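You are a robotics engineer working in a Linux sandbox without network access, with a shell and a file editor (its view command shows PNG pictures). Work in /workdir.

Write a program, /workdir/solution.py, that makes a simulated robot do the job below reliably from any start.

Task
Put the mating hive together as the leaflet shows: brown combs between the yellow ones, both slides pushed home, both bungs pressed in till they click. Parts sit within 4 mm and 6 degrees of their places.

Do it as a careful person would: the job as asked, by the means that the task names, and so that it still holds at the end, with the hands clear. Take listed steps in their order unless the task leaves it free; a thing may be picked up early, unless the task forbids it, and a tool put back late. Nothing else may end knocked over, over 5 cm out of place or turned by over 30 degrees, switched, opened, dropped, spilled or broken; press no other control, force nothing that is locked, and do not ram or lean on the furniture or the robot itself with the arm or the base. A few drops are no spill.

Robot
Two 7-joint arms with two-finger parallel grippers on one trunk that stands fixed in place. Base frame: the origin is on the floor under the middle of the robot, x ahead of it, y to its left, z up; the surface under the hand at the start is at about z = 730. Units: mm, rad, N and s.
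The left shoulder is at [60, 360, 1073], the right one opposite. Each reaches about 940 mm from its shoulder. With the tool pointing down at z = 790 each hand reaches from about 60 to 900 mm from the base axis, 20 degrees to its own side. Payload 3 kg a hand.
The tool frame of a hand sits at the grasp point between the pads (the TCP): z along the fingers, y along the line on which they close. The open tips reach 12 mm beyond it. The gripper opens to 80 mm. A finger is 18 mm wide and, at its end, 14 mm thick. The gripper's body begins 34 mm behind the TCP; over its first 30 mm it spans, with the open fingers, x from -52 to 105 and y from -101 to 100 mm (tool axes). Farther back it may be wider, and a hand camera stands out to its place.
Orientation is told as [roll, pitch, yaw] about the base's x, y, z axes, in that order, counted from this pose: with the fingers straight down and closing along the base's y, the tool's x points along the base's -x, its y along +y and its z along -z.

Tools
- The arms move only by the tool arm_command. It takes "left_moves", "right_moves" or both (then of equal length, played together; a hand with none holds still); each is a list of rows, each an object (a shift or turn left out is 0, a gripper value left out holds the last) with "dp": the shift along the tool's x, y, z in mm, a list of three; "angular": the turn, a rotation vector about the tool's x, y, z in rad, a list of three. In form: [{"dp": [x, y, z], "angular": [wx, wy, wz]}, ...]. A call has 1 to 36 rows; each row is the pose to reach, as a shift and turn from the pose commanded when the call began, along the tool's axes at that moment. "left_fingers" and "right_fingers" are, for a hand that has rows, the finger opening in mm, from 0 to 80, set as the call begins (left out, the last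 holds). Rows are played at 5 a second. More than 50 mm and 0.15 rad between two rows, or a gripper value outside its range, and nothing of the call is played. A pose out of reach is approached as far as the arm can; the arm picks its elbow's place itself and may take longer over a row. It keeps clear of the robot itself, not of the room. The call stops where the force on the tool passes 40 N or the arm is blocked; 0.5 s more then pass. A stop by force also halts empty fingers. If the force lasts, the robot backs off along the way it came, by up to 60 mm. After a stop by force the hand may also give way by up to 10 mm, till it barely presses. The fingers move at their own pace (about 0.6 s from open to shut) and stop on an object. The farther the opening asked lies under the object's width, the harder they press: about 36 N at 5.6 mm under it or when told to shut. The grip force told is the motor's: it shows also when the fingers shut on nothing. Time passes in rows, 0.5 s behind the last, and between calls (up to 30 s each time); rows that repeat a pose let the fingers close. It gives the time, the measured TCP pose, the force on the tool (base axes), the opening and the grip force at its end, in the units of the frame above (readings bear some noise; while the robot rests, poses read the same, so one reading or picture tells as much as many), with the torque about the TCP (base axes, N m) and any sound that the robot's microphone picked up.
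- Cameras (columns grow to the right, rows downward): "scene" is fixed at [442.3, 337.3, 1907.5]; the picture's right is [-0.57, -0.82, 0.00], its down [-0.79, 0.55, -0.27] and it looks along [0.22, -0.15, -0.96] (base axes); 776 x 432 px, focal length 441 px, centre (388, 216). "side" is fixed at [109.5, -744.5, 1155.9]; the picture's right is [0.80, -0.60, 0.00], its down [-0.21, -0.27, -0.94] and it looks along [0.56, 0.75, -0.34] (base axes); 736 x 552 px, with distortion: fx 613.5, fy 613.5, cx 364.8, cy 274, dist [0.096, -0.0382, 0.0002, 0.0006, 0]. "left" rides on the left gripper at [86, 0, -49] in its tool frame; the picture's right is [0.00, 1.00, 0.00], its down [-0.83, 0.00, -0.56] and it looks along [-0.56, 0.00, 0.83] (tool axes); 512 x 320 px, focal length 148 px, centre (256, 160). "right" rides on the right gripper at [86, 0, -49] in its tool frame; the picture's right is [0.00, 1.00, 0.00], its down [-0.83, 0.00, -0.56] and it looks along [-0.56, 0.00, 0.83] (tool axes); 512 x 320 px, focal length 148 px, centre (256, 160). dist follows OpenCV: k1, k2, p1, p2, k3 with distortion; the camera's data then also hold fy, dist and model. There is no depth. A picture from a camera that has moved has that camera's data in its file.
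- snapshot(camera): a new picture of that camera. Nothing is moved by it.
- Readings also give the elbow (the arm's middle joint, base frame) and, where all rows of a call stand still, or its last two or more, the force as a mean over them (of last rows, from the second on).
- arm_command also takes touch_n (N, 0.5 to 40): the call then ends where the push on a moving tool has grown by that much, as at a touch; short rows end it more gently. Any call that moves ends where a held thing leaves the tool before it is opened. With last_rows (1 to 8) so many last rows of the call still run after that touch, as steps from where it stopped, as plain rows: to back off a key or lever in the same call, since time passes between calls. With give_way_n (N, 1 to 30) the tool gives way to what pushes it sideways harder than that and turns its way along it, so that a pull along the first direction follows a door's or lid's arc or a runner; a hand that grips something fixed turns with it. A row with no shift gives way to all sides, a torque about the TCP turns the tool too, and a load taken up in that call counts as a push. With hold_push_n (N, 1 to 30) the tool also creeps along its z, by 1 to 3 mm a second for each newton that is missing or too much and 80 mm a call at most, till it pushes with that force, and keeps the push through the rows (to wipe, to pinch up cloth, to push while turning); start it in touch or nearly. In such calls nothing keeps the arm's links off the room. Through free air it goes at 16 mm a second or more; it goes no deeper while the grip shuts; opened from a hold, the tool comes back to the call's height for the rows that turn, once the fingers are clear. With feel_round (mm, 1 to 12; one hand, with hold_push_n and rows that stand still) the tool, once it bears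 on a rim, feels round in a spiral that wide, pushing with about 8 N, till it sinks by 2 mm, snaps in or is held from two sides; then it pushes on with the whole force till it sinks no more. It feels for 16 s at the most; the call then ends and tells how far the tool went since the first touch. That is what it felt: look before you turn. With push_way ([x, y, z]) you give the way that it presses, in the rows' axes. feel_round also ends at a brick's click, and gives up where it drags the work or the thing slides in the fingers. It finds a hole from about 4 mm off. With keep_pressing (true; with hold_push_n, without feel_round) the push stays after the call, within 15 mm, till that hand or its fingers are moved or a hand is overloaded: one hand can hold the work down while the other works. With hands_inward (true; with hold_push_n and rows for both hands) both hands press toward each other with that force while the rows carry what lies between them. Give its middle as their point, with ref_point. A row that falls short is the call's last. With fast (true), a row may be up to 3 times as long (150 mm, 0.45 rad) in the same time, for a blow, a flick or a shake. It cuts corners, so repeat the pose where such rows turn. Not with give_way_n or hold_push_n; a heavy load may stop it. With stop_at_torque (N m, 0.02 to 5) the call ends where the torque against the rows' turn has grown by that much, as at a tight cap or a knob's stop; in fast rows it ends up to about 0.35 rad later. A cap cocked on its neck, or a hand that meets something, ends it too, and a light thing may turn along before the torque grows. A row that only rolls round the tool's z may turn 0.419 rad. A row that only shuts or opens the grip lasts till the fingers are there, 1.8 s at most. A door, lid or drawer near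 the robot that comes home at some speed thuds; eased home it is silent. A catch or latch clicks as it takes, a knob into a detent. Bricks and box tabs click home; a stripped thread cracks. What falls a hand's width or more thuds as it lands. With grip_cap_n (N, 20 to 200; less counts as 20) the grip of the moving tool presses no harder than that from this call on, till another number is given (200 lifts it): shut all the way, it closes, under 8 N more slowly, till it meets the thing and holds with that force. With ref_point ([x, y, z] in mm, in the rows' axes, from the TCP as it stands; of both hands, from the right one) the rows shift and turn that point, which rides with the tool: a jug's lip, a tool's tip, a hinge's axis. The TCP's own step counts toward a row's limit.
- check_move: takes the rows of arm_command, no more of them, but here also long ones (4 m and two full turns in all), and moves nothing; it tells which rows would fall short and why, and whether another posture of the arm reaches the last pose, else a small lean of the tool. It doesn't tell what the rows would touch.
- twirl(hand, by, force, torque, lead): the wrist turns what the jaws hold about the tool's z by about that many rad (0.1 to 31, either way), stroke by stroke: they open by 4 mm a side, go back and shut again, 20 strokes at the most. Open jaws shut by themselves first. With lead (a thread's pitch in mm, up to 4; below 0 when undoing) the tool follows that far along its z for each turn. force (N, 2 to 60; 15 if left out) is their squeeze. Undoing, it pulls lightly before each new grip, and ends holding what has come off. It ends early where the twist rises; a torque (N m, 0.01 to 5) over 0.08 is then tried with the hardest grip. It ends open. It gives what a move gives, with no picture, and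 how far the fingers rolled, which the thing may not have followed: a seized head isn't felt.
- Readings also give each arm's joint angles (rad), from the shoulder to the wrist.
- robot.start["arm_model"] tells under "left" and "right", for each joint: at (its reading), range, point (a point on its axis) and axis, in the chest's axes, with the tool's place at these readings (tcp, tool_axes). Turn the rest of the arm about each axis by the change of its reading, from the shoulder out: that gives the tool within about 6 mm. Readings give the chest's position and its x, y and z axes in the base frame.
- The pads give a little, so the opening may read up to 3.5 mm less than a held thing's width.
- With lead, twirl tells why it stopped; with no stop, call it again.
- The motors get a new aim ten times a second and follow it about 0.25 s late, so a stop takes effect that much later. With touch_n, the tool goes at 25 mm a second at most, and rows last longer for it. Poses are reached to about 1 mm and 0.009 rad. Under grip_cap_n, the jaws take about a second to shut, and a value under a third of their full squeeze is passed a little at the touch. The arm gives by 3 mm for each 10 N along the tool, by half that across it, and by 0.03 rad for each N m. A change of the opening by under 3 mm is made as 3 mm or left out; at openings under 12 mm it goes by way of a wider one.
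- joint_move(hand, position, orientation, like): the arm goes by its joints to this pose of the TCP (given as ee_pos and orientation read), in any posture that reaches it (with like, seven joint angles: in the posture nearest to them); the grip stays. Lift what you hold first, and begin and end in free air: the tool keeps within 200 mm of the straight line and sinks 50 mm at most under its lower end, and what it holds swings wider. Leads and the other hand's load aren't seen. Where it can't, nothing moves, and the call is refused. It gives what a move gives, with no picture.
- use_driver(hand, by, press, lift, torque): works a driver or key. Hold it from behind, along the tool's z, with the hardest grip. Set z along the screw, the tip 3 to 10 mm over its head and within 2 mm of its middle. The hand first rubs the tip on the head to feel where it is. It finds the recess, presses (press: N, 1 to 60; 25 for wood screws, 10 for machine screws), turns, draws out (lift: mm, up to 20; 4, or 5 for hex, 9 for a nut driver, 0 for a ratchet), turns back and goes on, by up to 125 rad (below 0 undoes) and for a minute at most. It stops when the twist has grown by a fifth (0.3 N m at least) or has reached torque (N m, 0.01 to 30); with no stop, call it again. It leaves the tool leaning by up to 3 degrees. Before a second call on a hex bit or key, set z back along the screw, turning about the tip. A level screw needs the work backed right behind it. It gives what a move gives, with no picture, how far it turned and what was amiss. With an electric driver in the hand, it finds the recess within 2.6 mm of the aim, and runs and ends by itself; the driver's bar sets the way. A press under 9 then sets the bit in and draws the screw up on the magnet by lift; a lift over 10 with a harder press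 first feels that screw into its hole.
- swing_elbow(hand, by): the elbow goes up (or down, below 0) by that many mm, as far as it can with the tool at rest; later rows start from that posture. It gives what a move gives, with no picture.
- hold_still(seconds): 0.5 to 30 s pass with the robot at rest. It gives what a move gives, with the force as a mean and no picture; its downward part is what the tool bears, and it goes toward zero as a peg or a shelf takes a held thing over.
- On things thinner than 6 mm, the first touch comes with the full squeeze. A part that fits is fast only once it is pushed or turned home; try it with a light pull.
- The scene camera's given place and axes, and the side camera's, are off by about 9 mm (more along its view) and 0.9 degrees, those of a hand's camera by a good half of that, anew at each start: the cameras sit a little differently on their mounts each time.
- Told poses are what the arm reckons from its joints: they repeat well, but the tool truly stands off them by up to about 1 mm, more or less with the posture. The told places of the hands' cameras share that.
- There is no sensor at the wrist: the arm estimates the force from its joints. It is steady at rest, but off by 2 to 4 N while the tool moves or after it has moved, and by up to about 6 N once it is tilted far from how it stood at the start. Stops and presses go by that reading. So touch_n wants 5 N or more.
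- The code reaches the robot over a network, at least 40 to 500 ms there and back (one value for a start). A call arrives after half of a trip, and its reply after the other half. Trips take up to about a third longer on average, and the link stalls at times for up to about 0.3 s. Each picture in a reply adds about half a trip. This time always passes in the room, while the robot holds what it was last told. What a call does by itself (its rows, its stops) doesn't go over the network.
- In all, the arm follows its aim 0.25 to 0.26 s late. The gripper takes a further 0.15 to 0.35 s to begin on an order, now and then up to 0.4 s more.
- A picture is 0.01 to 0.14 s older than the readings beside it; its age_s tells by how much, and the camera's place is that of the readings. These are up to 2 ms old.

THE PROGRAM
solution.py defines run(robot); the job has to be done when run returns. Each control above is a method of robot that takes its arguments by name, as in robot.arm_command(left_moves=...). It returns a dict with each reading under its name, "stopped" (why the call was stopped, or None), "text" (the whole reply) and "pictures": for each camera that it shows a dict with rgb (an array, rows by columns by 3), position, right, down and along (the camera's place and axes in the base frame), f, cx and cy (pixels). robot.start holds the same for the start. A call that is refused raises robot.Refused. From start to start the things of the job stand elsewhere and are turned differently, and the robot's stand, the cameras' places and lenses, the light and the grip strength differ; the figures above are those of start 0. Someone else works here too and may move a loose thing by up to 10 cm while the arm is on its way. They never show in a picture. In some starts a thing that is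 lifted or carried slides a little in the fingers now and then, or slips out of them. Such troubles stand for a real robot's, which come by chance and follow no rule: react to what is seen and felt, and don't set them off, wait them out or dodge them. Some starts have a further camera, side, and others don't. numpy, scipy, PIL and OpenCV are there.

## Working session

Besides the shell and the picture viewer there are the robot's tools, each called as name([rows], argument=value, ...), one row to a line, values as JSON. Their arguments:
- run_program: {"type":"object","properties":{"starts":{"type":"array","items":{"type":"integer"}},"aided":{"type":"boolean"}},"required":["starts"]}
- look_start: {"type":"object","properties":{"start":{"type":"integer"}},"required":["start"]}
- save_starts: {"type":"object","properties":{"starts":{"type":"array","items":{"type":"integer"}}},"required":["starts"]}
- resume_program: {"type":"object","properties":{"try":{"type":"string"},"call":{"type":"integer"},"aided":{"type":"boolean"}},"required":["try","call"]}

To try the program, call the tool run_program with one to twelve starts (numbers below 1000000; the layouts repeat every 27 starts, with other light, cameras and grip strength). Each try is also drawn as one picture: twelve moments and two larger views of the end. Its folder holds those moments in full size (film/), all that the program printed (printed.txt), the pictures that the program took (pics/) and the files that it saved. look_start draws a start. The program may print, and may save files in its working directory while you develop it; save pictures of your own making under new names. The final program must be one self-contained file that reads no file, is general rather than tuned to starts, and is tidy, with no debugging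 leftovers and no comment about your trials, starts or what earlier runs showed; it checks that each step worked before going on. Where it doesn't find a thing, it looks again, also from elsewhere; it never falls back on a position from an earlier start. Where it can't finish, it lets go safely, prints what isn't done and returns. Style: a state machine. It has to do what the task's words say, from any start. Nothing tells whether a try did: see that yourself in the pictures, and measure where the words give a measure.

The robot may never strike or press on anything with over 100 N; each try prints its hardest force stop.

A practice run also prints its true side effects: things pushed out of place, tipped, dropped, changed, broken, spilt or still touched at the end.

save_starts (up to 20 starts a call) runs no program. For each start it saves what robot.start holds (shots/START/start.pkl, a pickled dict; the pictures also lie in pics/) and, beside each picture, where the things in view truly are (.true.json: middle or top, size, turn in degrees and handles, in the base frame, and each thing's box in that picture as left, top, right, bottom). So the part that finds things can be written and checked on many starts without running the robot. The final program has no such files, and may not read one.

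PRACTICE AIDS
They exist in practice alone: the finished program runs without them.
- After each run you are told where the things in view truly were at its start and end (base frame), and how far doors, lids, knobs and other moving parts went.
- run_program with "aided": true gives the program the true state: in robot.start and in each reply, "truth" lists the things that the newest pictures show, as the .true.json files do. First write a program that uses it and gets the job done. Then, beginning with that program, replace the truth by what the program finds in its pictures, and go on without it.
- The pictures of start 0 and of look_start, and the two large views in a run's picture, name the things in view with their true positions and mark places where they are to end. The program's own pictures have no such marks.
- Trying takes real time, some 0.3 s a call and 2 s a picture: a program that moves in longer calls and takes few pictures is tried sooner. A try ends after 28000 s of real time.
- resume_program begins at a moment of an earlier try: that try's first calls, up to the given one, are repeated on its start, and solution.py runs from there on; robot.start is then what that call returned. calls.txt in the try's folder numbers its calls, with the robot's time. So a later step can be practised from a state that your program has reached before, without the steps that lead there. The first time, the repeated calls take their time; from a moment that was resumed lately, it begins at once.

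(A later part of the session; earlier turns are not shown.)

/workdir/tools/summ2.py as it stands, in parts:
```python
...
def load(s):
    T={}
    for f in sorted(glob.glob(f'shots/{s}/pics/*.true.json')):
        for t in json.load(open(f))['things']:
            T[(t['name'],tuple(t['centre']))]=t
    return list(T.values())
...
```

run_program(starts=[361,365,366,367,368,369,370,371,372,373,374,375])

```text
start 361: the program ran to its end; ended at 829 s after 454 calls; force stops 0; side effects: none; picture: runs/071_start361/film.png
truly, at the start (base frame, mm): hive body middle [902.0, 12.0, 792.0], turned 168.0 degrees; floor slide middle [625.0, 98.0, 740.0], turned -85.0 degrees; entrance slide middle [637.0, -65.0, 772.0], turned -103.0 degrees; queen grid middle [623.0, -128.0, 788.0], turned -103.0 degrees; syrup feeder middle [580.0, -228.0, 779.0], turned -89.0 degrees; foundation frame middle [631.0, 314.0, 794.0], turned -94.0 degrees; comb frame middle [639.0, 434.0, 794.0], turned -94.0 degrees; comb frame middle [634.0, 354.0, 794.0], turned -94.0 degrees; comb frame middle [628.0, 275.0, 794.0], turned -94.0 degrees; foundation frame middle [636.0, 394.0, 794.0], turned -94.0 degrees; crown board middle [834.0, 383.0, 743.0], turned 92.0 degrees; hive roof middle [901.0, -316.0, 775.0], turned -24.0 degrees; cork bung middle [592.0, -314.0, 741.0], turned 9.0 degrees; cork bung middle [655.0, -310.0, 741.0], turned 36.0 degrees; frame rack middle [634.0, 354.0, 783.0], turned -94.0 degrees; slotted block middle [629.0, -102.0, 743.0], turned -103.0 degrees
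truly, at the end (base frame, mm): hive body middle [790.0, 17.0, 792.0], turned -85.0 degrees; floor slide middle [769.0, -3.0, 748.0], turned -85.0 degrees; entrance slide middle [779.0, 148.0, 785.0], turned -85.0 degrees; queen grid middle [797.0, -62.0, 800.0], turned -85.0 degrees; syrup feeder middle [799.0, -98.0, 797.0], turned -84.0 degrees; foundation frame middle [783.0, 101.0, 805.0], turned -85.0 degrees; comb frame middle [789.0, 33.0, 805.0], turned 95.0 degrees; comb frame middle [786.0, 67.0, 805.0], turned 95.0 degrees; comb frame middle [792.0, -2.0, 805.0], turned 95.0 degrees; foundation frame middle [795.0, -38.0, 805.0], turned 95.0 degrees; crown board middle [791.0, -2.0, 868.0], turned 95.0 degrees; hive roof middle [792.0, -1.0, 886.0], turned 95.0 degrees; cork bung middle [784.0, 77.0, 866.0], turned 104.0 degrees; cork bung middle [798.0, -82.0, 866.0], turned 35.0 degrees; frame rack middle [633.0, 355.0, 783.0], turned -94.0 degrees

start 365: the program ran to its end; ended at 1199 s after 531 calls; force stops 0; side effects: none; picture: runs/071_start365/film.png
truly, at the start (base frame, mm): hive body middle [830.0, 91.0, 792.0], turned -104.0 degrees; floor slide middle [620.0, 101.0, 740.0], turned -94.0 degrees; entrance slide middle [618.0, -94.0, 735.0], turned 55.0 degrees; queen grid middle [651.0, -226.0, 788.0], turned -87.0 degrees; syrup feeder middle [707.0, -458.0, 779.0], turned -39.0 degrees; foundation frame middle [606.0, 349.0, 794.0], turned -88.0 degrees; comb frame middle [602.0, 469.0, 794.0], turned -88.0 degrees; comb frame middle [605.0, 389.0, 794.0], turned -88.0 degrees; comb frame middle [608.0, 309.0, 794.0], turned -88.0 degrees; foundation frame middle [603.0, 429.0, 794.0], turned -88.0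 degrees; crown board middle [804.0, 439.0, 743.0], turned -108.0 degrees; hive roof middle [951.0, -239.0, 775.0], turned -24.0 degrees; cork bung middle [585.0, -357.0, 741.0], turned 7.0 degrees; cork bung middle [719.0, -347.0, 741.0], turned -144.0 degrees; frame rack middle [605.0, 389.0, 783.0], turned -88.0 degrees; slotted block middle [650.0, -200.0, 743.0], turned -87.0 degrees
truly, at the end (base frame, mm): hive body middle [731.0, 26.0, 792.0], turned -90.0 degrees; floor slide middle [710.0, 9.0, 748.0], turned -90.0 degrees; entrance slide middle [730.0, 158.0, 785.0], turned -90.0 degrees; queen grid middle [732.0, -53.0, 800.0], turned -90.0 degrees; syrup feeder middle [733.0, -89.0, 797.0], turned -89.0 degrees; foundation frame middle [731.0, 111.0, 805.0], turned -90.0 degrees; comb frame middle [730.0, 41.0, 805.0], turned -90.0 degrees; comb frame middle [730.0, 76.0, 805.0], turned -89.0 degrees; comb frame middle [730.0, 6.0, 805.0], turned -90.0 degrees; foundation frame middle [732.0, -29.0, 805.0], turned 90.0 degrees; crown board middle [732.0, 9.0, 868.0], turned -89.0 degrees; hive roof middle [731.0, 8.0, 886.0], turned 90.0 degrees; cork bung middle [731.0, 89.0, 866.0], turned 7.0 degrees; cork bung middle [733.0, -71.0, 866.0], turned -113.0 degrees; frame rack middle [605.0, 389.0, 783.0], turned -88.0 degrees; slotted block middle [650.0, -200.0, 743.0], turned -87.0 degrees
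floor slide: the right arm stopped: stopped in row 8 (right hand): the held thing left the tool; the commanded pose is now the measured one
yellow frame by the grid: the left arm stopped: stopped in row 16 (left hand): the held thing left the tool; the commanded pose is now the measured one

start 366: the program ran to its end; ended at 875 s after 487 calls; force stops 0; side effects: none; picture: runs/071_start366/film.png
truly, at the start (base frame, mm): hive body middle [809.0, -40.0, 792.0], turned -95.0 degrees; floor slide middle [626.0, -19.0, 740.0], turned -87.0 degrees; entrance slide middle [652.0, -211.0, 772.0], turned -120.0 degrees; queen grid middle [619.0, -266.0, 788.0], turned -120.0 degrees; syrup feeder middle [642.0, -533.0, 779.0], turned 90.0 degrees; foundation frame middle [651.0, 196.0, 794.0], turned -90.0 degrees; comb frame middle [652.0, 316.0, 794.0], turned -90.0 degrees; comb frame middle [652.0, 236.0, 794.0], turned -90.0 degrees; comb frame middle [651.0, 156.0, 794.0], turned -90.0 degrees; foundation frame middle [652.0, 276.0, 794.0], turned -90.0 degrees; crown board middle [815.0, 286.0, 743.0], turned -90.0 degrees; hive roof middle [843.0, -392.0, 775.0], turned -88.0 degrees; cork bung middle [553.0, -461.0, 741.0], turned 26.0 degrees; cork bung middle [620.0, -449.0, 741.0], turned -37.0 degrees; slotted block middle [633.0, -243.0, 743.0], turned -120.0 degrees; frame rack middle [652.0, 236.0, 783.0], turned -90.0 degrees
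truly, at the end (base frame, mm): hive body middle [751.0, -43.0, 792.0], turned -90.0 degrees; floor slide middle [729.0, -62.0, 748.0], turned -90.0 degrees; entrance slide middle [751.0, 89.0, 785.0], turned -90.0 degrees; queen grid middle [751.0, -121.0, 800.0], turned -90.0 degrees; syrup feeder middle [752.0, -159.0, 797.0], turned 90.0 degrees; foundation frame middle [750.0, 41.0, 805.0], turned -90.0 degrees; comb frame middle [750.0, -29.0, 805.0], turned -90.0 degrees; comb frame middle [750.0, 6.0, 805.0], turned -90.0 degrees; comb frame middle [752.0, -64.0, 805.0], turned -90.0 degrees; foundation frame middle [752.0, -98.0, 805.0], turned 90.0 degrees; crown board middle [752.0, -60.0, 868.0], turned -90.0 degrees; hive roof middle [752.0, -61.0, 886.0], turned -90.0 degrees; cork bung middle [752.0, -140.0, 866.0], turned 56.0 degrees; cork bung middle [752.0, 20.0, 866.0], turned -38.0 degrees; frame rack middle [652.0, 236.0, 783.0], turned -90.0 degrees; slotted block middle [633.0, -242.0, 743.0], turned -120.0 degrees

start 367: the program ran to its end; ended at 737 s after 332 calls; force stops 0; side effects: hive frame4 on the floor; picture: runs/071_start367/film.png
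truly, at the start (base frame, mm): hive body middle [808.0, 29.0, 792.0], turned -89.0 degrees; floor slide middle [611.0, 1.0, 740.0], turned -92.0 degrees; entrance slide middle [661.0, -168.0, 772.0], turned -107.0 degrees; queen grid middle [642.0, -229.0, 788.0], turned -107.0 degrees; syrup feeder middle [587.0, -341.0, 779.0], turned -92.0 degrees; foundation frame middle [612.0, 228.0, 794.0], turned -90.0 degrees; comb frame middle [612.0, 348.0, 794.0], turned -90.0 degrees; comb frame middle [612.0, 268.0, 794.0], turned -90.0 degrees; comb frame middle [613.0, 188.0, 794.0], turned -90.0 degrees; foundation frame middle [612.0, 308.0, 794.0], turned -90.0 degrees; crown board middle [809.0, 401.0, 743.0], turned 101.0 degrees; hive roof middle [916.0, -346.0, 775.0], turned 130.0 degrees; cork bung middle [680.0, -320.0, 741.0], turned -20.0 degrees; cork bung middle [697.0, -401.0, 741.0], turned -124.0 degrees; frame rack middle [612.0, 268.0, 783.0], turned -90.0 degrees; slotted block middle [650.0, -204.0, 743.0], turned -107.0 degrees
truly, at the end (base frame, mm): hive body middle [742.0, 17.0, 792.0], turned -95.0 degrees; floor slide middle [719.0, 1.0, 748.0], turned -95.0 degrees; entrance slide middle [754.0, 149.0, 785.0], turned -95.0 degrees; queen grid middle [736.0, -62.0, 800.0], turned -95.0 degrees; syrup feeder middle [733.0, -97.0, 797.0], turned -95.0 degrees; foundation frame middle [737.0, -38.0, 805.0], turned -95.0 degrees; comb frame middle [743.0, 31.0, 805.0], turned -95.0 degrees; comb frame middle [747.0, 67.0, 805.0], turned -95.0 degrees; comb frame middle [740.0, -3.0, 805.0], turned -95.0 degrees; foundation frame middle [287.0, 60.0, 32.0], turned -138.0 degrees; crown board middle [809.0, 401.0, 743.0], turned 101.0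 degrees; hive roof middle [916.0, -346.0, 775.0], turned 130.0 degrees; cork bung middle [680.0, -320.0, 741.0], turned -20.0 degrees; cork bung middle [697.0, -401.0, 741.0], turned -124.0 degrees; frame rack middle [612.0, 266.0, 783.0], turned -90.0 degrees; slotted block middle [650.0, -203.0, 743.0], turned -107.0 degrees
yellow frame by the grid: the left arm stopped: stopped in row 19 (left hand): the held thing left the tool; the commanded pose is now the measured one
yellow frame by the entrance: the right arm stopped: stopped in row 8 (right hand): the held thing left the tool; the commanded pose is now the measured one
yellow frame by the entrance: no way to do it
yellow frame by the entrance: no way to do it
yellow frame by the entrance: no way to do it
Not done: yellow frame by the entrance
Not done: crown board
Not done: bung 1
Not done: bung 2
Not done: roof

start 368: the program ran to its end; ended at 1054 s after 491 calls; force stops 0; side effects: none; picture: runs/071_start368/film.png
truly, at the start (base frame, mm): hive body middle [856.0, -7.0, 792.0], turned 92.0 degrees; floor slide middle [630.0, 0.0, 740.0], turned -90.0 degrees; entrance slide middle [741.0, -200.0, 735.0], turned -124.0 degrees; queen grid middle [609.0, -252.0, 788.0], turned -90.0 degrees; syrup feeder middle [623.0, -313.0, 779.0], turned -92.0 degrees; foundation frame middle [618.0, 199.0, 794.0], turned -91.0 degrees; comb frame middle [620.0, 319.0, 794.0], turned -91.0 degrees; comb frame middle [618.0, 239.0, 794.0], turned -91.0 degrees; comb frame middle [617.0, 159.0, 794.0], turned -91.0 degrees; foundation frame middle [619.0, 279.0, 794.0], turned -91.0 degrees; crown board middle [838.0, 395.0, 743.0], turned -96.0 degrees; hive roof middle [955.0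, -298.0, 775.0], turned 4.0 degrees; cork bung middle [654.0, -479.0, 741.0], turned 10.0 degrees; cork bung middle [733.0, -331.0, 741.0], turned 34.0 degrees; frame rack middle [618.0, 239.0, 783.0], turned -91.0 degrees; slotted block middle [609.0, -226.0, 743.0], turned -90.0 degrees
truly, at the end (base frame, mm): hive body middle [742.0, -15.0, 792.0], turned -95.0 degrees; floor slide middle [719.0, -31.0, 748.0], turned -95.0 degrees; entrance slide middle [754.0, 117.0, 785.0], turned -95.0 degrees; queen grid middle [737.0, -92.0, 800.0], turned -95.0 degrees; syrup feeder middle [733.0, -130.0, 797.0], turned -95.0 degrees; foundation frame middle [750.0, 70.0, 805.0], turned -95.0 degrees; comb frame middle [743.0, 0.0, 805.0], turned -95.0 degrees; comb frame middle [747.0, 35.0, 805.0], turned -94.0 degrees; comb frame middle [740.0, -35.0, 805.0], turned -95.0 degrees; foundation frame middle [738.0, -69.0, 805.0], turned -95.0 degrees; crown board middle [741.0, -33.0, 868.0], turned -95.0 degrees; hive roof middle [740.0, -33.0, 886.0], turned 85.0 degrees; cork bung middle [734.0, -113.0, 866.0], turned 35.0 degrees; cork bung middle [747.0, 47.0, 867.0], turned 60.0 degrees; frame rack middle [618.0, 239.0, 783.0], turned -91.0 degrees; slotted block middle [609.0, -226.0, 743.0], turned -90.0 degrees

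start 369: the program ran to its end; ended at 805 s after 403 calls; force stops 0; side effects: none; picture: runs/071_start369/film.png
truly, at the start (base frame, mm): hive body middle [813.0, 20.0, 792.0], turned -91.0 degrees; floor slide middle [612.0, 26.0, 740.0], turned -90.0 degrees; entrance slide middle [632.0, -141.0, 743.0], turned -88.0 degrees; queen grid middle [682.0, -262.0, 788.0], turned -81.0 degrees; syrup feeder middle [601.0, -336.0, 779.0], turned -96.0 degrees; foundation frame middle [626.0, 299.0, 794.0], turned -87.0 degrees; comb frame middle [619.0, 419.0, 794.0], turned -87.0 degrees; comb frame middle [624.0, 339.0, 794.0], turned -87.0 degrees; comb frame middle [628.0, 259.0, 794.0], turned -87.0 degrees; foundation frame middle [621.0, 379.0, 794.0], turned -87.0 degrees; crown board middle [819.0, 379.0, 743.0], turned -86.0 degrees; hive roof middle [943.0, -355.0, 775.0], turned 22.0 degrees; cork bung middle [597.0, -419.0, 741.0], turned 163.0 degrees; cork bung middle [686.0, -447.0, 741.0], turned -12.0 degrees; frame rack middle [624.0, 339.0, 783.0], turned -87.0 degrees; slotted block middle [678.0, -236.0, 743.0], turned -81.0 degrees
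truly, at the end (base frame, mm): hive body middle [731.0, 8.0, 792.0], turned -90.0 degrees; floor slide middle [710.0, -11.0, 748.0], turned -90.0 degrees; entrance slide middle [731.0, 140.0, 785.0], turned -90.0 degrees; queen grid middle [732.0, -71.0, 800.0], turned -90.0 degrees; syrup feeder middle [732.0, -108.0, 797.0], turned -90.0 degrees; foundation frame middle [731.0, 93.0, 805.0], turned -90.0 degrees; comb frame middle [731.0, 23.0, 805.0], turned -90.0 degrees; comb frame middle [730.0, 58.0, 805.0], turned -90.0 degrees; comb frame middle [730.0, -12.0, 805.0], turned -90.0 degrees; foundation frame middle [730.0, -47.0, 805.0], turned 91.0 degrees; crown board middle [731.0, -10.0, 868.0], turned -90.0 degrees; hive roof middle [731.0, -11.0, 886.0], turned 90.0 degrees; cork bung middle [731.0, -90.0, 866.0], turned -168.0 degrees; cork bung middle [731.0, 70.0, 866.0], turned 48.0 degrees; frame rack middle [624.0, 339.0, 783.0], turned -87.0 degrees; slotted block middle [678.0, -236.0, 743.0], turned -81.0 degrees

start 370: the program ran to its end; ended at 757 s after 439 calls; force stops 0; side effects: none; picture: runs/071_start370/film.png
truly, at the start (base frame, mm): hive body middle [818.0, 22.0, 792.0], turned -89.0 degrees; floor slide middle [618.0, 12.0, 740.0], turned -75.0 degrees; entrance slide middle [650.0, -161.0, 772.0], turned -87.0 degrees; queen grid middle [653.0, -225.0, 788.0], turned -87.0 degrees; syrup feeder middle [694.0, -345.0, 779.0], turned -98.0 degrees; foundation frame middle [634.0, 255.0, 794.0], turned -78.0 degrees; comb frame middle [610.0, 373.0, 794.0], turned -78.0 degrees; comb frame middle [626.0, 295.0, 794.0], turned -78.0 degrees; comb frame middle [642.0, 216.0, 794.0], turned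 -78.0 degrees; foundation frame middle [618.0, 334.0, 794.0], turned -78.0 degrees; crown board middle [834.0, 363.0, 743.0], turned -79.0 degrees; hive roof middle [949.0, -300.0, 775.0], turned -23.0 degrees; cork bung middle [590.0, -317.0, 741.0], turned -6.0 degrees; cork bung middle [725.0, -470.0, 741.0], turned 7.0 degrees; frame rack middle [626.0, 295.0, 783.0], turned -78.0 degrees; slotted block middle [652.0, -199.0, 743.0], turned -87.0 degrees
truly, at the end (base frame, mm): hive body middle [730.0, 26.0, 792.0], turned -90.0 degrees; floor slide middle [708.0, 8.0, 748.0], turned -90.0 degrees; entrance slide middle [730.0, 158.0, 785.0], turned -90.0 degrees; queen grid middle [731.0, -52.0, 800.0], turned -90.0 degrees; syrup feeder middle [731.0, -89.0, 797.0], turned -90.0 degrees; foundation frame middle [730.0, 111.0, 805.0], turned -90.0 degrees; comb frame middle [731.0, 42.0, 805.0], turned -90.0 degrees; comb frame middle [729.0, 77.0, 805.0], turned -90.0 degrees; comb frame middle [729.0, 7.0, 805.0], turned -90.0 degrees; foundation frame middle [730.0, -29.0, 805.0], turned -90.0 degrees; crown board middle [730.0, 9.0, 868.0], turned -89.0 degrees; hive roof middle [731.0, 8.0, 886.0], turned 90.0 degrees; cork bung middle [729.0, 89.0, 866.0], turned 116.0 degrees; frame rack middle [626.0, 296.0, 783.0], turned -78.0 degrees; slotted block middle [652.0, -199.0, 743.0], turned -88.0 degrees
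crown board: the crown isn't where it was
crown board: the crown isn't where it was

start 371: the program ran to its end; ended at 901 s after 417 calls; force stops 0; side effects: none; picture: runs/071_start371/film.png
truly, at the start (base frame, mm): hive body middle [835.0, 6.0, 792.0], turned -74.0 degrees; floor slide middle [616.0, 13.0, 740.0], turned -91.0 degrees; entrance slide middle [727.0, -204.0, 772.0], turned -103.0 degrees; queen grid middle [712.0, -267.0, 788.0], turned -103.0 degrees; syrup feeder middle [645.0, -458.0, 779.0], turned 144.0 degrees; foundation frame middle [603.0, 270.0, 794.0], turned -97.0 degrees; comb frame middle [618.0, 389.0, 794.0], turned -97.0 degrees; comb frame middle [608.0, 309.0, 794.0], turned -97.0 degrees; comb frame middle [598.0, 230.0, 794.0], turned -97.0 degrees; foundation frame middle [613.0, 349.0, 794.0], turned -97.0 degrees; crown board middle [793.0, 378.0, 743.0], turned -90.0 degrees; hive roof middle [947.0, -361.0, 775.0], turned 73.0 degrees; cork bung middle [569.0, -357.0, 741.0], turned 161.0 degrees; cork bung middle [757.0, -394.0, 741.0], turned 28.0 degrees; frame rack middle [608.0, 309.0, 783.0], turned -97.0 degrees; slotted block middle [718.0, -241.0, 743.0], turned -103.0 degrees
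truly, at the end (base frame, mm): hive body middle [730.0, 5.0, 792.0], turned -90.0 degrees; floor slide middle [709.0, -13.0, 748.0], turned -90.0 degrees; entrance slide middle [730.0, 137.0, 785.0], turned -90.0 degrees; queen grid middle [731.0, -74.0, 800.0], turned -90.0 degrees; syrup feeder middle [731.0, -111.0, 797.0], turned 90.0 degrees; foundation frame middle [730.0, 90.0, 805.0], turned -89.0 degrees; comb frame middle [729.0, 20.0, 805.0], turned -90.0 degrees; comb frame middle [729.0, 55.0, 805.0], turned -90.0 degrees; comb frame middle [730.0, -14.0, 805.0], turned -90.0 degrees; foundation frame middle [730.0, -50.0, 805.0], turned 90.0 degrees; crown board middle [731.0, -12.0, 868.0], turned -90.0 degrees; hive roof middle [730.0, -12.0, 886.0], turned 90.0 degrees; cork bung middle [731.0, -92.0, 866.0], turned 161.0 degrees; frame rack middle [608.0, 309.0, 783.0], turned -97.0 degrees; slotted block middle [718.0, -241.0, 743.0], turned -103.0 degrees

start 372: the program ran to its end; ended at 1030 s after 480 calls; force stops 0; side effects: none; picture: runs/071_start372/film.png
truly, at the start (base frame, mm): hive body middle [863.0, 23.0, 792.0], turned -88.0 degrees; floor slide middle [632.0, 38.0, 740.0], turned -90.0 degrees; entrance slide middle [673.0, -158.0, 743.0], turned 113.0 degrees; queen grid middle [661.0, -265.0, 788.0], turned -98.0 degrees; syrup feeder middle [671.0, -510.0, 779.0], turned 81.0 degrees; foundation frame middle [631.0, 226.0, 794.0], turned -88.0 degrees; comb frame middle [628.0, 346.0, 794.0], turned -88.0 degrees; comb frame middle [630.0, 266.0, 794.0], turned -88.0 degrees; comb frame middle [633.0, 186.0, 794.0], turned -88.0 degrees; foundation frame middle [629.0, 306.0, 794.0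], turned -88.0 degrees; crown board middle [799.0, 355.0, 743.0], turned -92.0 degrees; hive roof middle [924.0, -347.0, 775.0], turned 127.0 degrees; cork bung middle [685.0, -353.0, 741.0], turned 178.0 degrees; cork bung middle [670.0, -432.0, 741.0], turned 22.0 degrees; slotted block middle [664.0, -239.0, 743.0], turned -98.0 degrees; frame rack middle [630.0, 266.0, 783.0], turned -88.0 degrees
truly, at the end (base frame, mm): hive body middle [731.0, -15.0, 792.0], turned -90.0 degrees; floor slide middle [710.0, -32.0, 748.0], turned -90.0 degrees; entrance slide middle [731.0, 118.0, 785.0], turned -90.0 degrees; queen grid middle [731.0, -92.0, 800.0], turned -90.0 degrees; syrup feeder middle [733.0, -128.0, 797.0], turned 90.0 degrees; foundation frame middle [732.0, 70.0, 805.0], turned -90.0 degrees; comb frame middle [731.0, 1.0, 805.0], turned -90.0 degrees; comb frame middle [731.0, 36.0, 805.0], turned -90.0 degrees; comb frame middle [731.0, -34.0, 805.0], turned -90.0 degrees; foundation frame middle [731.0, -69.0, 805.0], turned 90.0 degrees; crown board middle [731.0, -33.0, 868.0], turned -90.0 degrees; hive roof middle [732.0, -33.0, 886.0], turned 90.0 degrees; cork bung middle [732.0, -113.0, 866.0], turned -152.0 degrees; cork bung middle [731.0, 47.0, 866.0], turned 82.0 degrees; frame rack middle [630.0, 266.0, 783.0], turned -88.0 degrees; slotted block middle [664.0, -239.0, 743.0], turned -98.0 degrees
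crown board: the crown isn't where it was
crown board: the crown isn't where it was

start 373: the program ran to its end; ended at 1061 s after 543 calls; force stops 3, the hardest at 44 N; side effects: none; picture: runs/071_start373/film.png
truly, at the start (base frame, mm): hive body middle [828.0, 25.0, 792.0], turned -86.0 degrees; floor slide middle [627.0, 56.0, 740.0], turned -81.0 degrees; entrance slide middle [672.0, -151.0, 735.0], turned -89.0 degrees; queen grid middle [655.0, -266.0, 788.0], turned -102.0 degrees; syrup feeder middle [613.0, -502.0, 779.0], turned 115.0 degrees; foundation frame middle [600.0, 283.0, 794.0], turned -94.0 degrees; comb frame middle [608.0, 403.0, 794.0], turned -94.0 degrees; comb frame middle [603.0, 323.0, 794.0], turned -94.0 degrees; comb frame middle [597.0, 243.0, 794.0], turned -94.0 degrees; foundation frame middle [606.0, 363.0, 794.0], turned -94.0 degrees; crown board middle [817.0, 373.0, 743.0], turned -66.0 degrees; hive roof middle [899.0, -330.0, 775.0], turned -116.0 degrees; cork bung middle [565.0, -365.0, 741.0], turned -137.0 degrees; cork bung middle [632.0, -362.0, 741.0], turned -23.0 degrees; frame rack middle [603.0, 323.0, 783.0], turned -94.0 degrees; slotted block middle [660.0, -240.0, 743.0], turned -102.0 degrees
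truly, at the end (base frame, mm): hive body middle [729.0, 6.0, 792.0], turned -90.0 degrees; floor slide middle [707.0, -11.0, 748.0], turned -91.0 degrees; entrance slide middle [730.0, 138.0, 785.0], turned -91.0 degrees; queen grid middle [728.0, -72.0, 800.0], turned -90.0 degrees; syrup feeder middle [731.0, -109.0, 797.0], turned 90.0 degrees; foundation frame middle [729.0, 91.0, 805.0], turned -90.0 degrees; comb frame middle [729.0, 21.0, 805.0], turned -90.0 degrees; comb frame middle [729.0, 57.0, 805.0], turned -90.0 degrees; comb frame middle [729.0, -13.0, 805.0], turned -90.0 degrees; foundation frame middle [729.0, -49.0, 805.0], turned 89.0 degrees; crown board middle [730.0, -11.0, 868.0], turned -90.0 degrees; hive roof middle [730.0, -13.0, 886.0], turned -90.0 degrees; cork bung middle [730.0, -91.0, 866.0], turned -138.0 degrees; cork bung middle [730.0, 69.0, 866.0], turned 36.0 degrees; frame rack middle [603.0, 323.0, 783.0], turned -94.0 degrees; slotted block middle [660.0, -238.0, 743.0], turned -102.0 degrees
floor slide: the floor isn't where it was
entrance slide: the left arm stopped: stopped in row 6 (left hand): the held thing left the tool; the commanded pose is now the measured one
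bung 1: it isn't home
bung 1: it isn't home

start 374: the program ran to its end; ended at 866 s after 453 calls; force stops 1, the hardest at 40 N; side effects: none; picture: runs/071_start374/film.png
truly, at the start (base frame, mm): hive body middle [826.0, 109.0, 792.0], turned -89.0 degrees; floor slide middle [616.0, 59.0, 740.0], turned -90.0 degrees; entrance slide middle [599.0, -81.0, 743.0], turned 24.0 degrees; queen grid middle [723.0, -183.0, 788.0], turned -124.0 degrees; syrup feeder middle [638.0, -292.0, 779.0], turned -93.0 degrees; foundation frame middle [644.0, 336.0, 794.0], turned -73.0 degrees; comb frame middle [610.0, 451.0, 794.0], turned -73.0 degrees; comb frame middle [633.0, 375.0, 794.0], turned -73.0 degrees; comb frame middle [655.0, 298.0, 794.0], turned -73.0 degrees; foundation frame middle [621.0, 413.0, 794.0], turned -73.0 degrees; crown board middle [830.0, 432.0, 743.0], turned 87.0 degrees; hive roof middle [956.0, -289.0, 775.0], turned 81.0 degrees; cork bung middle [610.0, -361.0, 741.0], turned 177.0 degrees; cork bung middle [772.0, -370.0, 741.0], turned 5.0 degrees; frame rack middle [633.0, 375.0, 783.0], turned -73.0 degrees; slotted block middle [738.0, -161.0, 743.0], turned -124.0 degrees
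truly, at the end (base frame, mm): hive body middle [730.0, 88.0, 792.0], turned -90.0 degrees; floor slide middle [708.0, 69.0, 748.0], turned -90.0 degrees; entrance slide middle [730.0, 220.0, 785.0], turned -90.0 degrees; queen grid middle [730.0, 10.0, 800.0], turned -90.0 degrees; syrup feeder middle [730.0, -28.0, 797.0], turned -90.0 degrees; foundation frame middle [731.0, 173.0, 805.0], turned -90.0 degrees; comb frame middle [729.0, 103.0, 805.0], turned -90.0 degrees; comb frame middle [730.0, 137.0, 805.0], turned -90.0 degrees; comb frame middle [729.0, 68.0, 805.0], turned -90.0 degrees; foundation frame middle [731.0, 33.0, 805.0], turned -90.0 degrees; crown board middle [732.0, 70.0, 868.0], turned 90.0 degrees; hive roof middle [731.0, 71.0, 886.0], turned 90.0 degrees; cork bung middle [731.0, 150.0, 866.0], turned -92.0 degrees; cork bung middle [732.0, -10.0, 866.0], turned 36.0 degrees; frame rack middle [632.0, 375.0, 783.0], turned -74.0 degrees

start 375: the program ran to its end; ended at 808 s after 405 calls; force stops 1, the hardest at 40 N; side effects: none; picture: runs/071_start375/film.png
truly, at the start (base frame, mm): hive body middle [850.0, 46.0, 792.0], turned -93.0 degrees; floor slide middle [649.0, -21.0, 740.0], turned -103.0 degrees; entrance slide middle [672.0, -205.0, 772.0], turned -73.0 degrees; queen grid middle [690.0, -266.0, 788.0], turned -73.0 degrees; syrup feeder middle [728.0, -492.0, 779.0], turned 55.0 degrees; foundation frame middle [597.0, 234.0, 794.0], turned -90.0 degrees; comb frame middle [598.0, 354.0, 794.0], turned -90.0 degrees; comb frame middle [597.0, 274.0, 794.0], turned -90.0 degrees; comb frame middle [597.0, 194.0, 794.0], turned -90.0 degrees; foundation frame middle [598.0,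 314.0, 794.0], turned -90.0 degrees; crown board middle [827.0, 362.0, 743.0], turned -89.0 degrees; hive roof middle [928.0, -286.0, 775.0], turned -178.0 degrees; cork bung middle [615.0, -420.0, 741.0], turned -20.0 degrees; cork bung middle [712.0, -341.0, 741.0], turned -31.0 degrees; slotted block middle [682.0, -241.0, 743.0], turned -73.0 degrees; frame rack middle [597.0, 274.0, 783.0], turned -90.0 degrees
truly, at the end (base frame, mm): hive body middle [729.0, -3.0, 792.0], turned -89.0 degrees; floor slide middle [708.0, -21.0, 748.0], turned -89.0 degrees; entrance slide middle [727.0, 129.0, 785.0], turned -89.0 degrees; queen grid middle [730.0, -82.0, 800.0], turned -89.0 degrees; syrup feeder middle [730.0, -118.0, 797.0], turned 90.0 degrees; foundation frame middle [728.0, 81.0, 805.0], turned -89.0 degrees; comb frame middle [730.0, 11.0, 805.0], turned -90.0 degrees; comb frame middle [729.0, 46.0, 805.0], turned -90.0 degrees; comb frame middle [730.0, -23.0, 805.0], turned -89.0 degrees; foundation frame middle [730.0, -58.0, 805.0], turned 91.0 degrees; crown board middle [730.0, -23.0, 868.0], turned -89.0 degrees; hive roof middle [729.0, -22.0, 886.0], turned -89.0 degrees; cork bung middle [731.0, -103.0, 866.0], turned 11.0 degrees; frame rack middle [597.0, 273.0, 783.0], turned -90.0 degrees; slotted block middle [682.0, -240.0, 743.0], turned -73.0 degrees
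crown board: the crown isn't where it was
```

View /workdir/runs/071_start367/film.png

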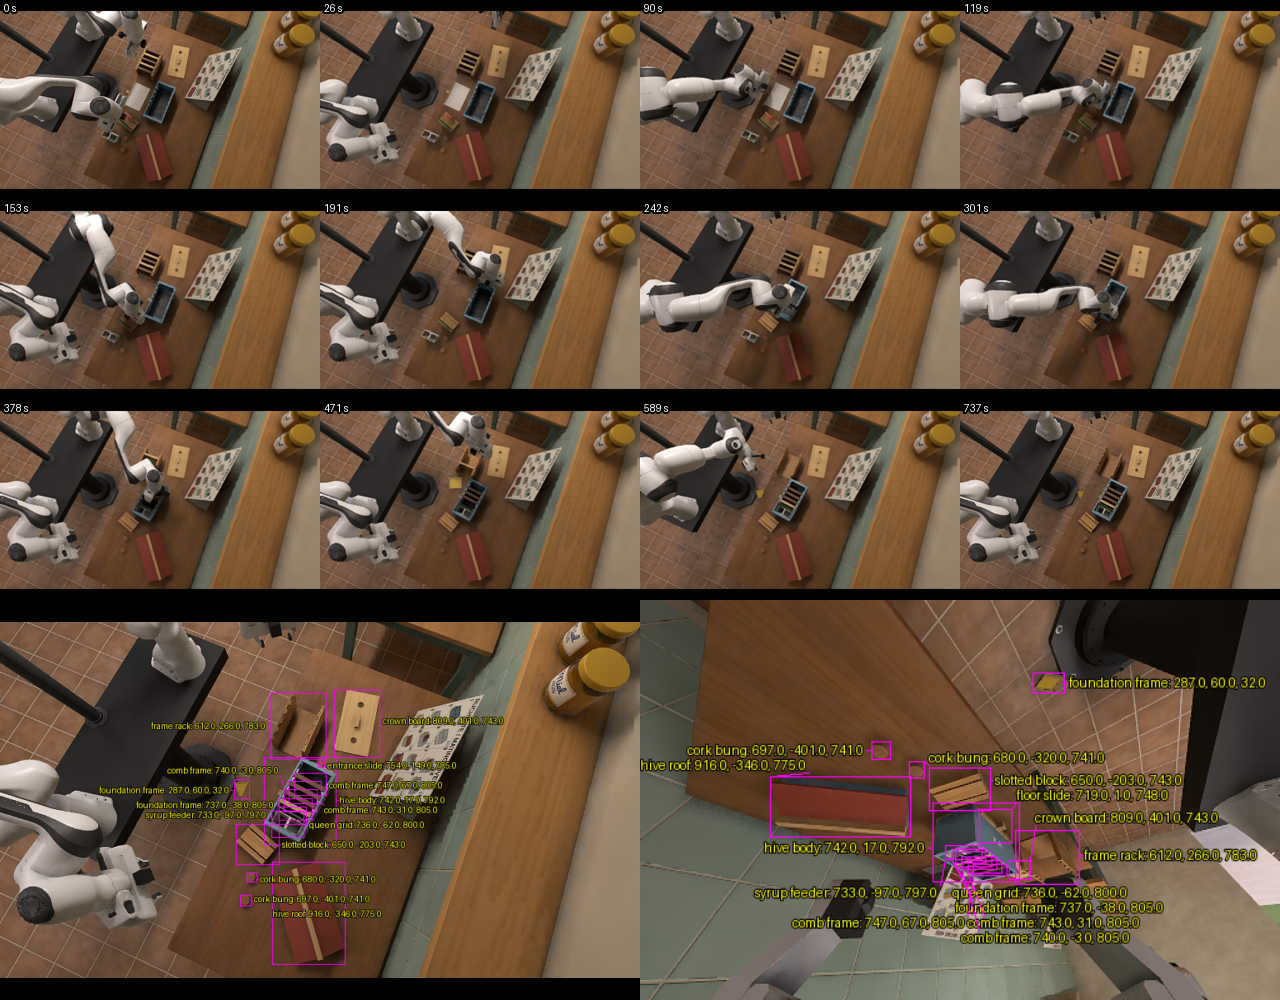

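```bash
cd /workdir && cat > /tmp/m.py <<'EOF'
import cv2,glob,json,numpy as np
rows=[]
for s in (370,371,375,373):
    fs=sorted(glob.glob(f'runs/071_start{s}/pics/*.png'),key=lambda f:int(f.split('/')[-1].split('_')[0]))
    best=None
    # pictures from the review before the roof: high over the hive
    c=[]
    for f in fs[-45:]:
        j=json.load(open(f[:-4]+'.json'));p=np.array(j['position']);a=np.array(j['along']);t=(866-p[2])/a[2];g=p+a*t
        c.append((f,p,g))
    near=[x for x in c if abs(x[1][0]-730)<110 and abs(x[1][1])<190 and 985<x[1][2]<1030]
    print(s,[(x[0].split('/')[-1],x[1].round().tolist()) for x in near])
    ims=[cv2.imread(x[0]) for x in near[-4:]]
    ims+= [np.zeros((320,512,3),'u1')]*(4-len(ims))
    rows.append(np.hstack(ims))
cv2.imwrite('/tmp/a.png',cv2.resize(np.vstack(rows),None,fx=.85,fy=.85,interpolation=cv2.INTER_AREA))
EOF
timeout 60 python /tmp/m.py; timeout 20 python - <<'EOF'
import glob,json
for f in sorted(glob.glob('/workdir/runs/071_start367/pics/*.json'),key=lambda f:int(f.split('/')[-1].split('_')[0]))[-90:]:
    j=json.load(open(f));print(f.split('/')[-1][:-5],[round(v) for v in j['position']],end='; ')
EOF
```

```text
370 [('393_left.png', [730.0, 176.0, 997.0]), ('426_right.png', [655.0, -30.0, 999.0]), ('468_right.png', [730.0, 60.0, 1029.0]), ('474_right.png', [730.0, 59.0, 1022.0])]
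371 [('377_left.png', [729.0, 154.0, 997.0]), ('410_right.png', [655.0, -48.0, 997.0]), ('445_right.png', [730.0, 56.0, 1029.0]), ('448_right.png', [731.0, 56.0, 1020.0]), ('451_right.png', [730.0, 53.0, 1021.0]), ('454_right.png', [730.0, 52.0, 1012.0])]
375 [('372_left.png', [729.0, 143.0, 998.0]), ('405_right.png', [657.0, -60.0, 997.0]), ('412_right.png', [656.0, -61.0, 989.0]), ('441_right.png', [729.0, 29.0, 1022.0])]
373 [('504_left.png', [728.0, 155.0, 993.0]), ('511_left.png', [726.0, 156.0, 991.0]), ('538_right.png', [656.0, -47.0, 997.0]), ('583_right.png', [731.0, 39.0, 1022.0])]
149_right [825, -70, 936]; 151_left [429, 473, 1085]; 152_right [586, -419, 952]; 155_right [586, -419, 911]; 160_left [429, 473, 1085]; 161_right [726, -173, 1028]; 165_left [429, 473, 1085]; 166_right [727, -172, 1013]; 168_left [429, 473, 1085]; 169_right [727, -172, 991]; 175_left [429, 473, 1085]; 176_right [727, -172, 944]; 179_left [527, 346, 957]; 180_right [430, -473, 1088]; 182_left [525, 345, 915]; 188_left [660, 39, 1014]; 189_right [430, -473, 1088]; 192_left [658, 39, 916]; 193_right [430, -473, 1088]; 196_left [657, 39, 916]; 197_right [430, -473, 1088]; 199_left [657, 38, 900]; 200_right [430, -473, 1088]; 204_left [657, 38, 942]; 205_right [430, -473, 1088]; 209_left [698, 267, 957]; 210_right [430, -473, 1087]; 212_left [699, 267, 914]; 217_left [832, 59, 1014]; 218_right [429, -473, 1087]; 222_left [833, 59, 918]; 223_right [429, -473, 1087]; 225_left [833, 59, 902]; 226_right [429, -473, 1087]; 230_left [833, 59, 943]; 231_right [429, -473, 1087]; 234_left [527, 184, 957]; 235_right [429, -473, 1087]; 237_left [526, 185, 915]; 242_left [655, 3, 1014]; 243_right [429, -473, 1087]; 247_left [655, 4, 917]; 248_right [429, -473, 1087]; 250_left [655, 4, 901]; 251_right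 [429, -473, 1087]; 255_left [655, 4, 942]; 256_right [429, -473, 1087]; 258_left [534, 304, 981]; 259_right [429, -473, 1087]; 261_left [536, 305, 939]; 270_left [548, 40, 1056]; 272_left [495, 263, 1055]; 275_left [706, 353, 1055]; 277_left [831, 163, 1056]; 279_left [690, 226, 981]; 280_right [429, -473, 1087]; 282_left [688, 225, 941]; 288_left [814, -45, 1038]; 289_right [429, -473, 1087]; 292_left [812, -44, 940]; 293_right [429, -473, 1087]; 295_left [812, -45, 930]; 296_right [429, -473, 1087]; 301_left [812, -45, 975]; 302_right [429, -473, 1087]; 304_left [514, 192, 906]; 305_right [429, -473, 1087]; 310_left [481, 161, 890]; 311_right [429, -473, 1087]; 316_left [429, 474, 1085]; 317_right [489, 177, 852]; 319_right [490, 177, 811]; 332_left [422, -54, 1056]; 334_left [427, 175, 1056]; 336_left [653, 210, 1055]; 338_left [726, -7, 1055]; 342_right [647, 50, 975]; 344_right [634, -112, 975]; 346_right [791, -154, 976]; 348_right [860, -6, 975]; 354_left [566, 109, 1106]; 356_left [697, 190, 1081]; 358_left [642, 231, 1104]; 360_left [692, 413, 1092]; 362_left [563, 483, 1114]; 366_right [565, -109, 1107]; 368_right [698, -190, 1081]; 370_right [641, -230, 1104]; 372_right [692, -414, 1092]; 374_right [562, -483, 1113]; 
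```

View /tmp/a.png

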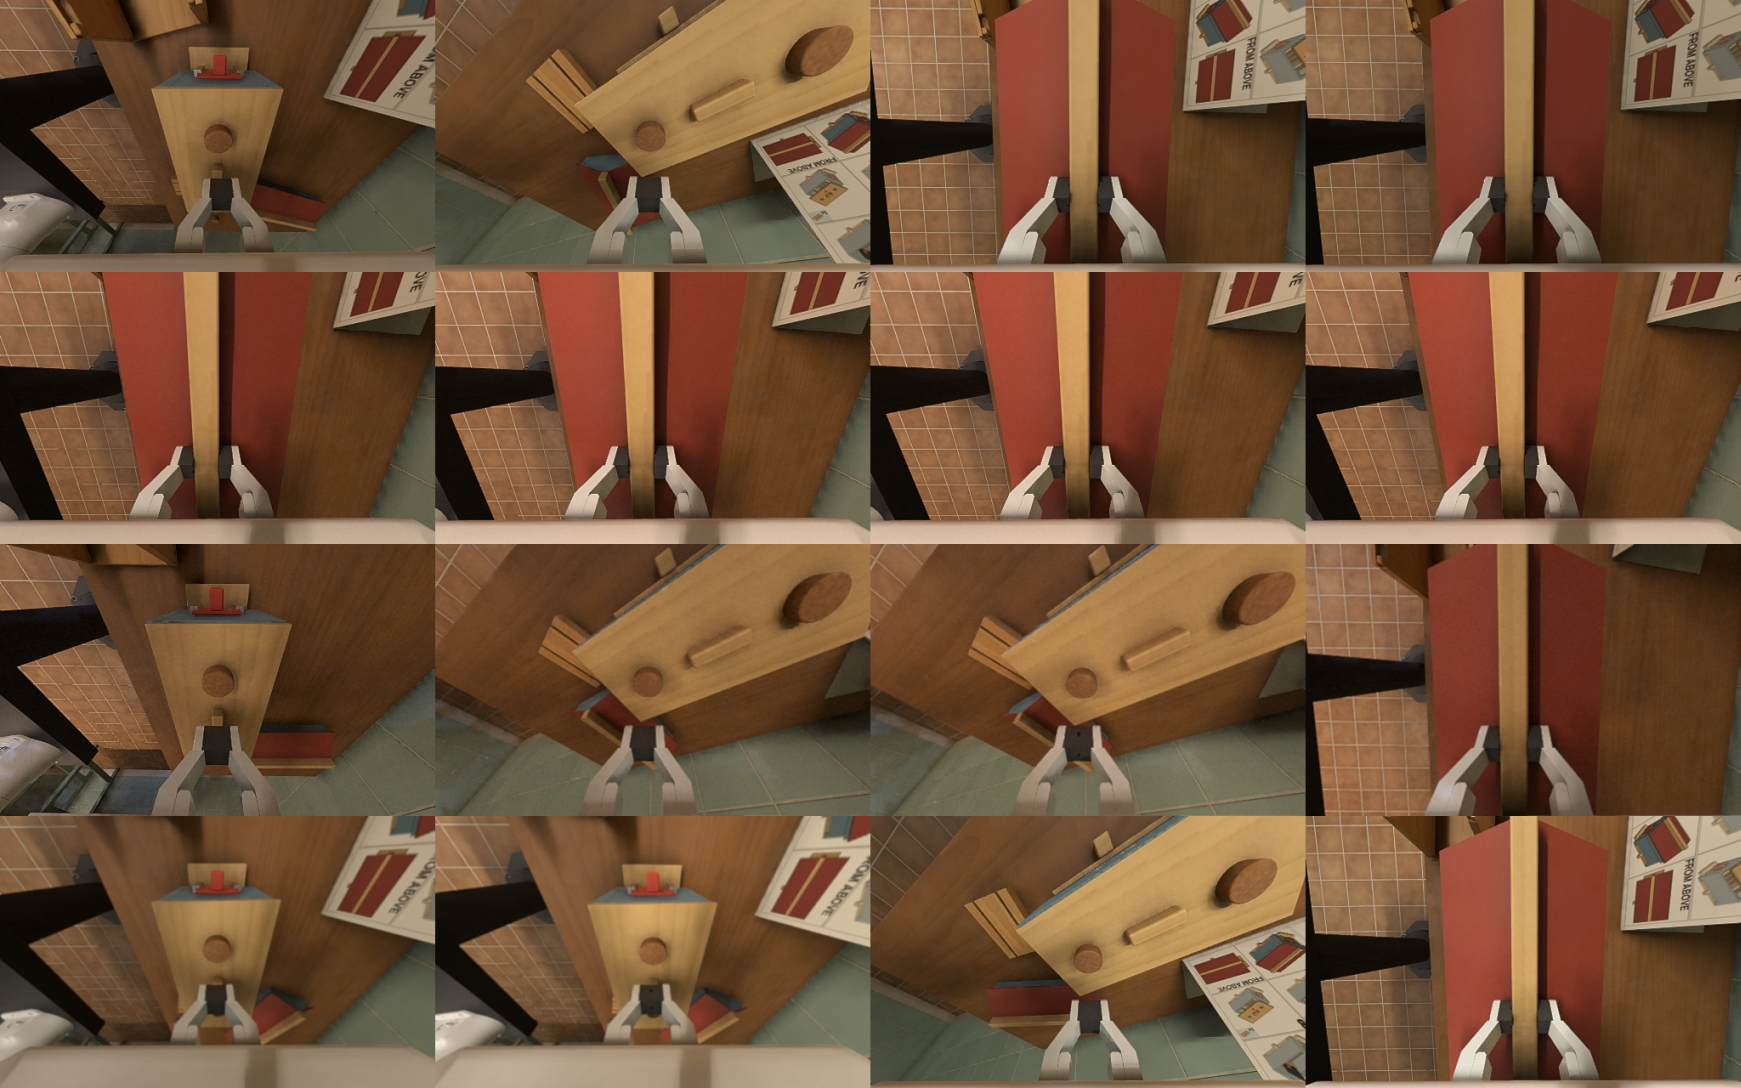

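```bash
cd /workdir && timeout 30 python - <<'EOF'
import cv2,numpy as np
D='runs/071_start367/pics/'
ims=[cv2.imread(D+n+'.png') for n in ('304_left','310_left','317_right','319_right','332_left','334_left')]
cv2.imwrite('/tmp/b.png',np.vstack([np.hstack(ims[:3]),np.hstack(ims[3:])]))
EOF
sed -n 268,302p runs/071_start367/calls.txt | tr '\n' ';'; grep -n "^def route" -A62 src/f_plan.py
```

```text
268 542.8 s arm_command;269 546.2 s arm_command;270 549.0 s arm_command;271 551.3 s arm_command;272 551.5 s snapshot;273 551.8 s snapshot;274 557.9 s arm_command;275 565.8 s arm_command;276 568.1 s arm_command;277 568.2 s snapshot;278 568.5 s snapshot;279 570.5 s arm_command;280 570.7 s snapshot;281 575.3 s arm_command;282 577.3 s arm_command;283 579.6 s arm_command;284 581.8 s arm_command;285 583.2 s arm_command;286 585.1 s arm_command;287 587.0 s arm_command;288 589.5 s arm_command;289 597.4 s arm_command;290 598.5 s arm_command;291 603.2 s arm_command;292 603.4 s snapshot;293 607.6 s arm_command;294 607.8 s snapshot;295 611.9 s arm_command;296 612.1 s snapshot;297 616.3 s arm_command;298 616.5 s snapshot;299 635.8 s arm_command;300 641.1 s arm_command;301 641.3 s snapshot;302 645.5 s arm_command;655:def route(hand, start, end, opening, things, load=None):
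656-    """A path up from start, across and down to end that is clear, for a load (in the tool's frame) too."""
657-    def free(tool):
658-        sagged = load and shift(z=-SAG) @ tool @ load.pose
659-        return ((load is None or shape_clear(load.shape, sagged, things, 8) and bench_clear(load.shape, sagged, 5))
660-                and Posture(hand, tool).stretch < FULL_STRETCH + 2 and hand_clear(hand, tool, opening, things, 8))
661-
662-    level = max(start[2, 3], end[2, 3])
663-    for rise in range(0, 260, 20):
664-        ends = [within_reach(hand, shift(z=level + rise - pose[2, 3]) @ pose) for pose in (start, end)]
665-        line = [ends[0]] + sweep(hand, *ends)
666-        for bulge in (0, 45, 90)[:1 + 2 * (len(line) > 6)]:
667-            path = [shift(x=-bulge * np.sin(np.pi * k / (len(line) - 1))) @ tool for k, tool in enumerate(line)]
668-            if all(free(path[k]) for k in np.argsort(np.arange(len(path)) * 0.618 % 1)):
669-                return path + [end]
670-    return None
671-
672-
673-def awkwardness(x, y, yaw, step):
674-    """How badly the body stands for that step.  The slides need room in front of it, the rest wants it near."""
675-    depth = x - (815 if step.kind in ("floor", "gate") else 730)
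676-    return (depth / 45) ** 2 + ((y + 15) / 60) ** 2 + (wrap(yaw + 90) / 20) ** 2
677-
678-
679-class Stands(Lanes):
680-    """Where on the bench the body can be slid to, and by which way."""
681-
682-    def __init__(self, body, things):
683-        self.body, self.planner = body, Planner(body, things)
684-        outline = np.vstack([apply(member.pose, member.shape.edge_points[::3]) for member in self.planner.copies(np.eye(4))])
685-        outline = outline[(outline[:, 2] < 20) & ((abs(outline[:, :2]) > (135, 68)).any(1))]
686-        super().__init__(np.r_[body.pose[:2, 3], yaw_of(body.pose)], outline, self.planner.others,
687-                         np.arange(700, 1001, 10), np.arange(-260, 201, 10), np.arange(-180, 180, 5))
688-        self.allowed = (self.room > 9) & (self.cost > 0) & (abs(self.nodes[:, 2] + 90) <= 20) & any(self.planner.beginnings())
689-
690-    def carries(self, part):
691-        """Whether a part has fallen onto the body."""
692-        return part not in self.planner.members and (abs(apply(inverse(self.body.pose), part.middle)[:2]) < (136, 69)).all()
693-
694-    def may_help(self, part):
695-        """Whether a part could be dealt with if only the body stood elsewhere."""
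696-        rescuer = Planner(part, self.planner.others + [part], part.kind in RESCUES)
697-        return part in self.planner.members or not self.carries(part) and (part.kind in DRAWS or any(rescuer.beginnings()))
698-
699-    def suits(self, node, step, part, direct):
700-        """Whether the step can be done with the body there, or a little off that stand."""
701-        for slack in ((3, 0, 0), (-3, 3, 0), (-3, -3, 0)):
702-            copies = self.planner.copies(on_table(*self.nodes[node] + slack))
703-            things = self.planner.others + copies
704-            if any(copy.kind == "floor" and not Planner(copy, things).push(leaflet()[0].places(copies[0])[0]) for copy in copies):
705-                return False
706-            mover, places = Planner(part, things), step.places(next(copy for copy in copies if copy.kind == step.host))
707-            if part not in self.planner.members and not (mover.direct(places) if direct else mover.find(places)):
708-                return False
709-        return True
710-
711-    def better(self, step, part, gain=-np.inf):
712-        """The first drag toward a stand that suits the step and is by that gain less awkward, or None."""
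713-        rating = awkwardness(*self.nodes.T, step)
714-        goals = np.flatnonzero(self.allowed & (rating < awkwardness(*self.here, step) - gain) & self.may_help(part))
715-        goals = goals[np.argsort((rating + self.cost / 40 + np.maximum(20 - self.room, 0) / 10)[goals])]
716-        goal = next(itertools.chain((node for node in goals[:900] if self.suits(node, step, part, True)),
717-                                    (node for node in goals[:900:23] if self.suits(node, step, part, False))), None)
```

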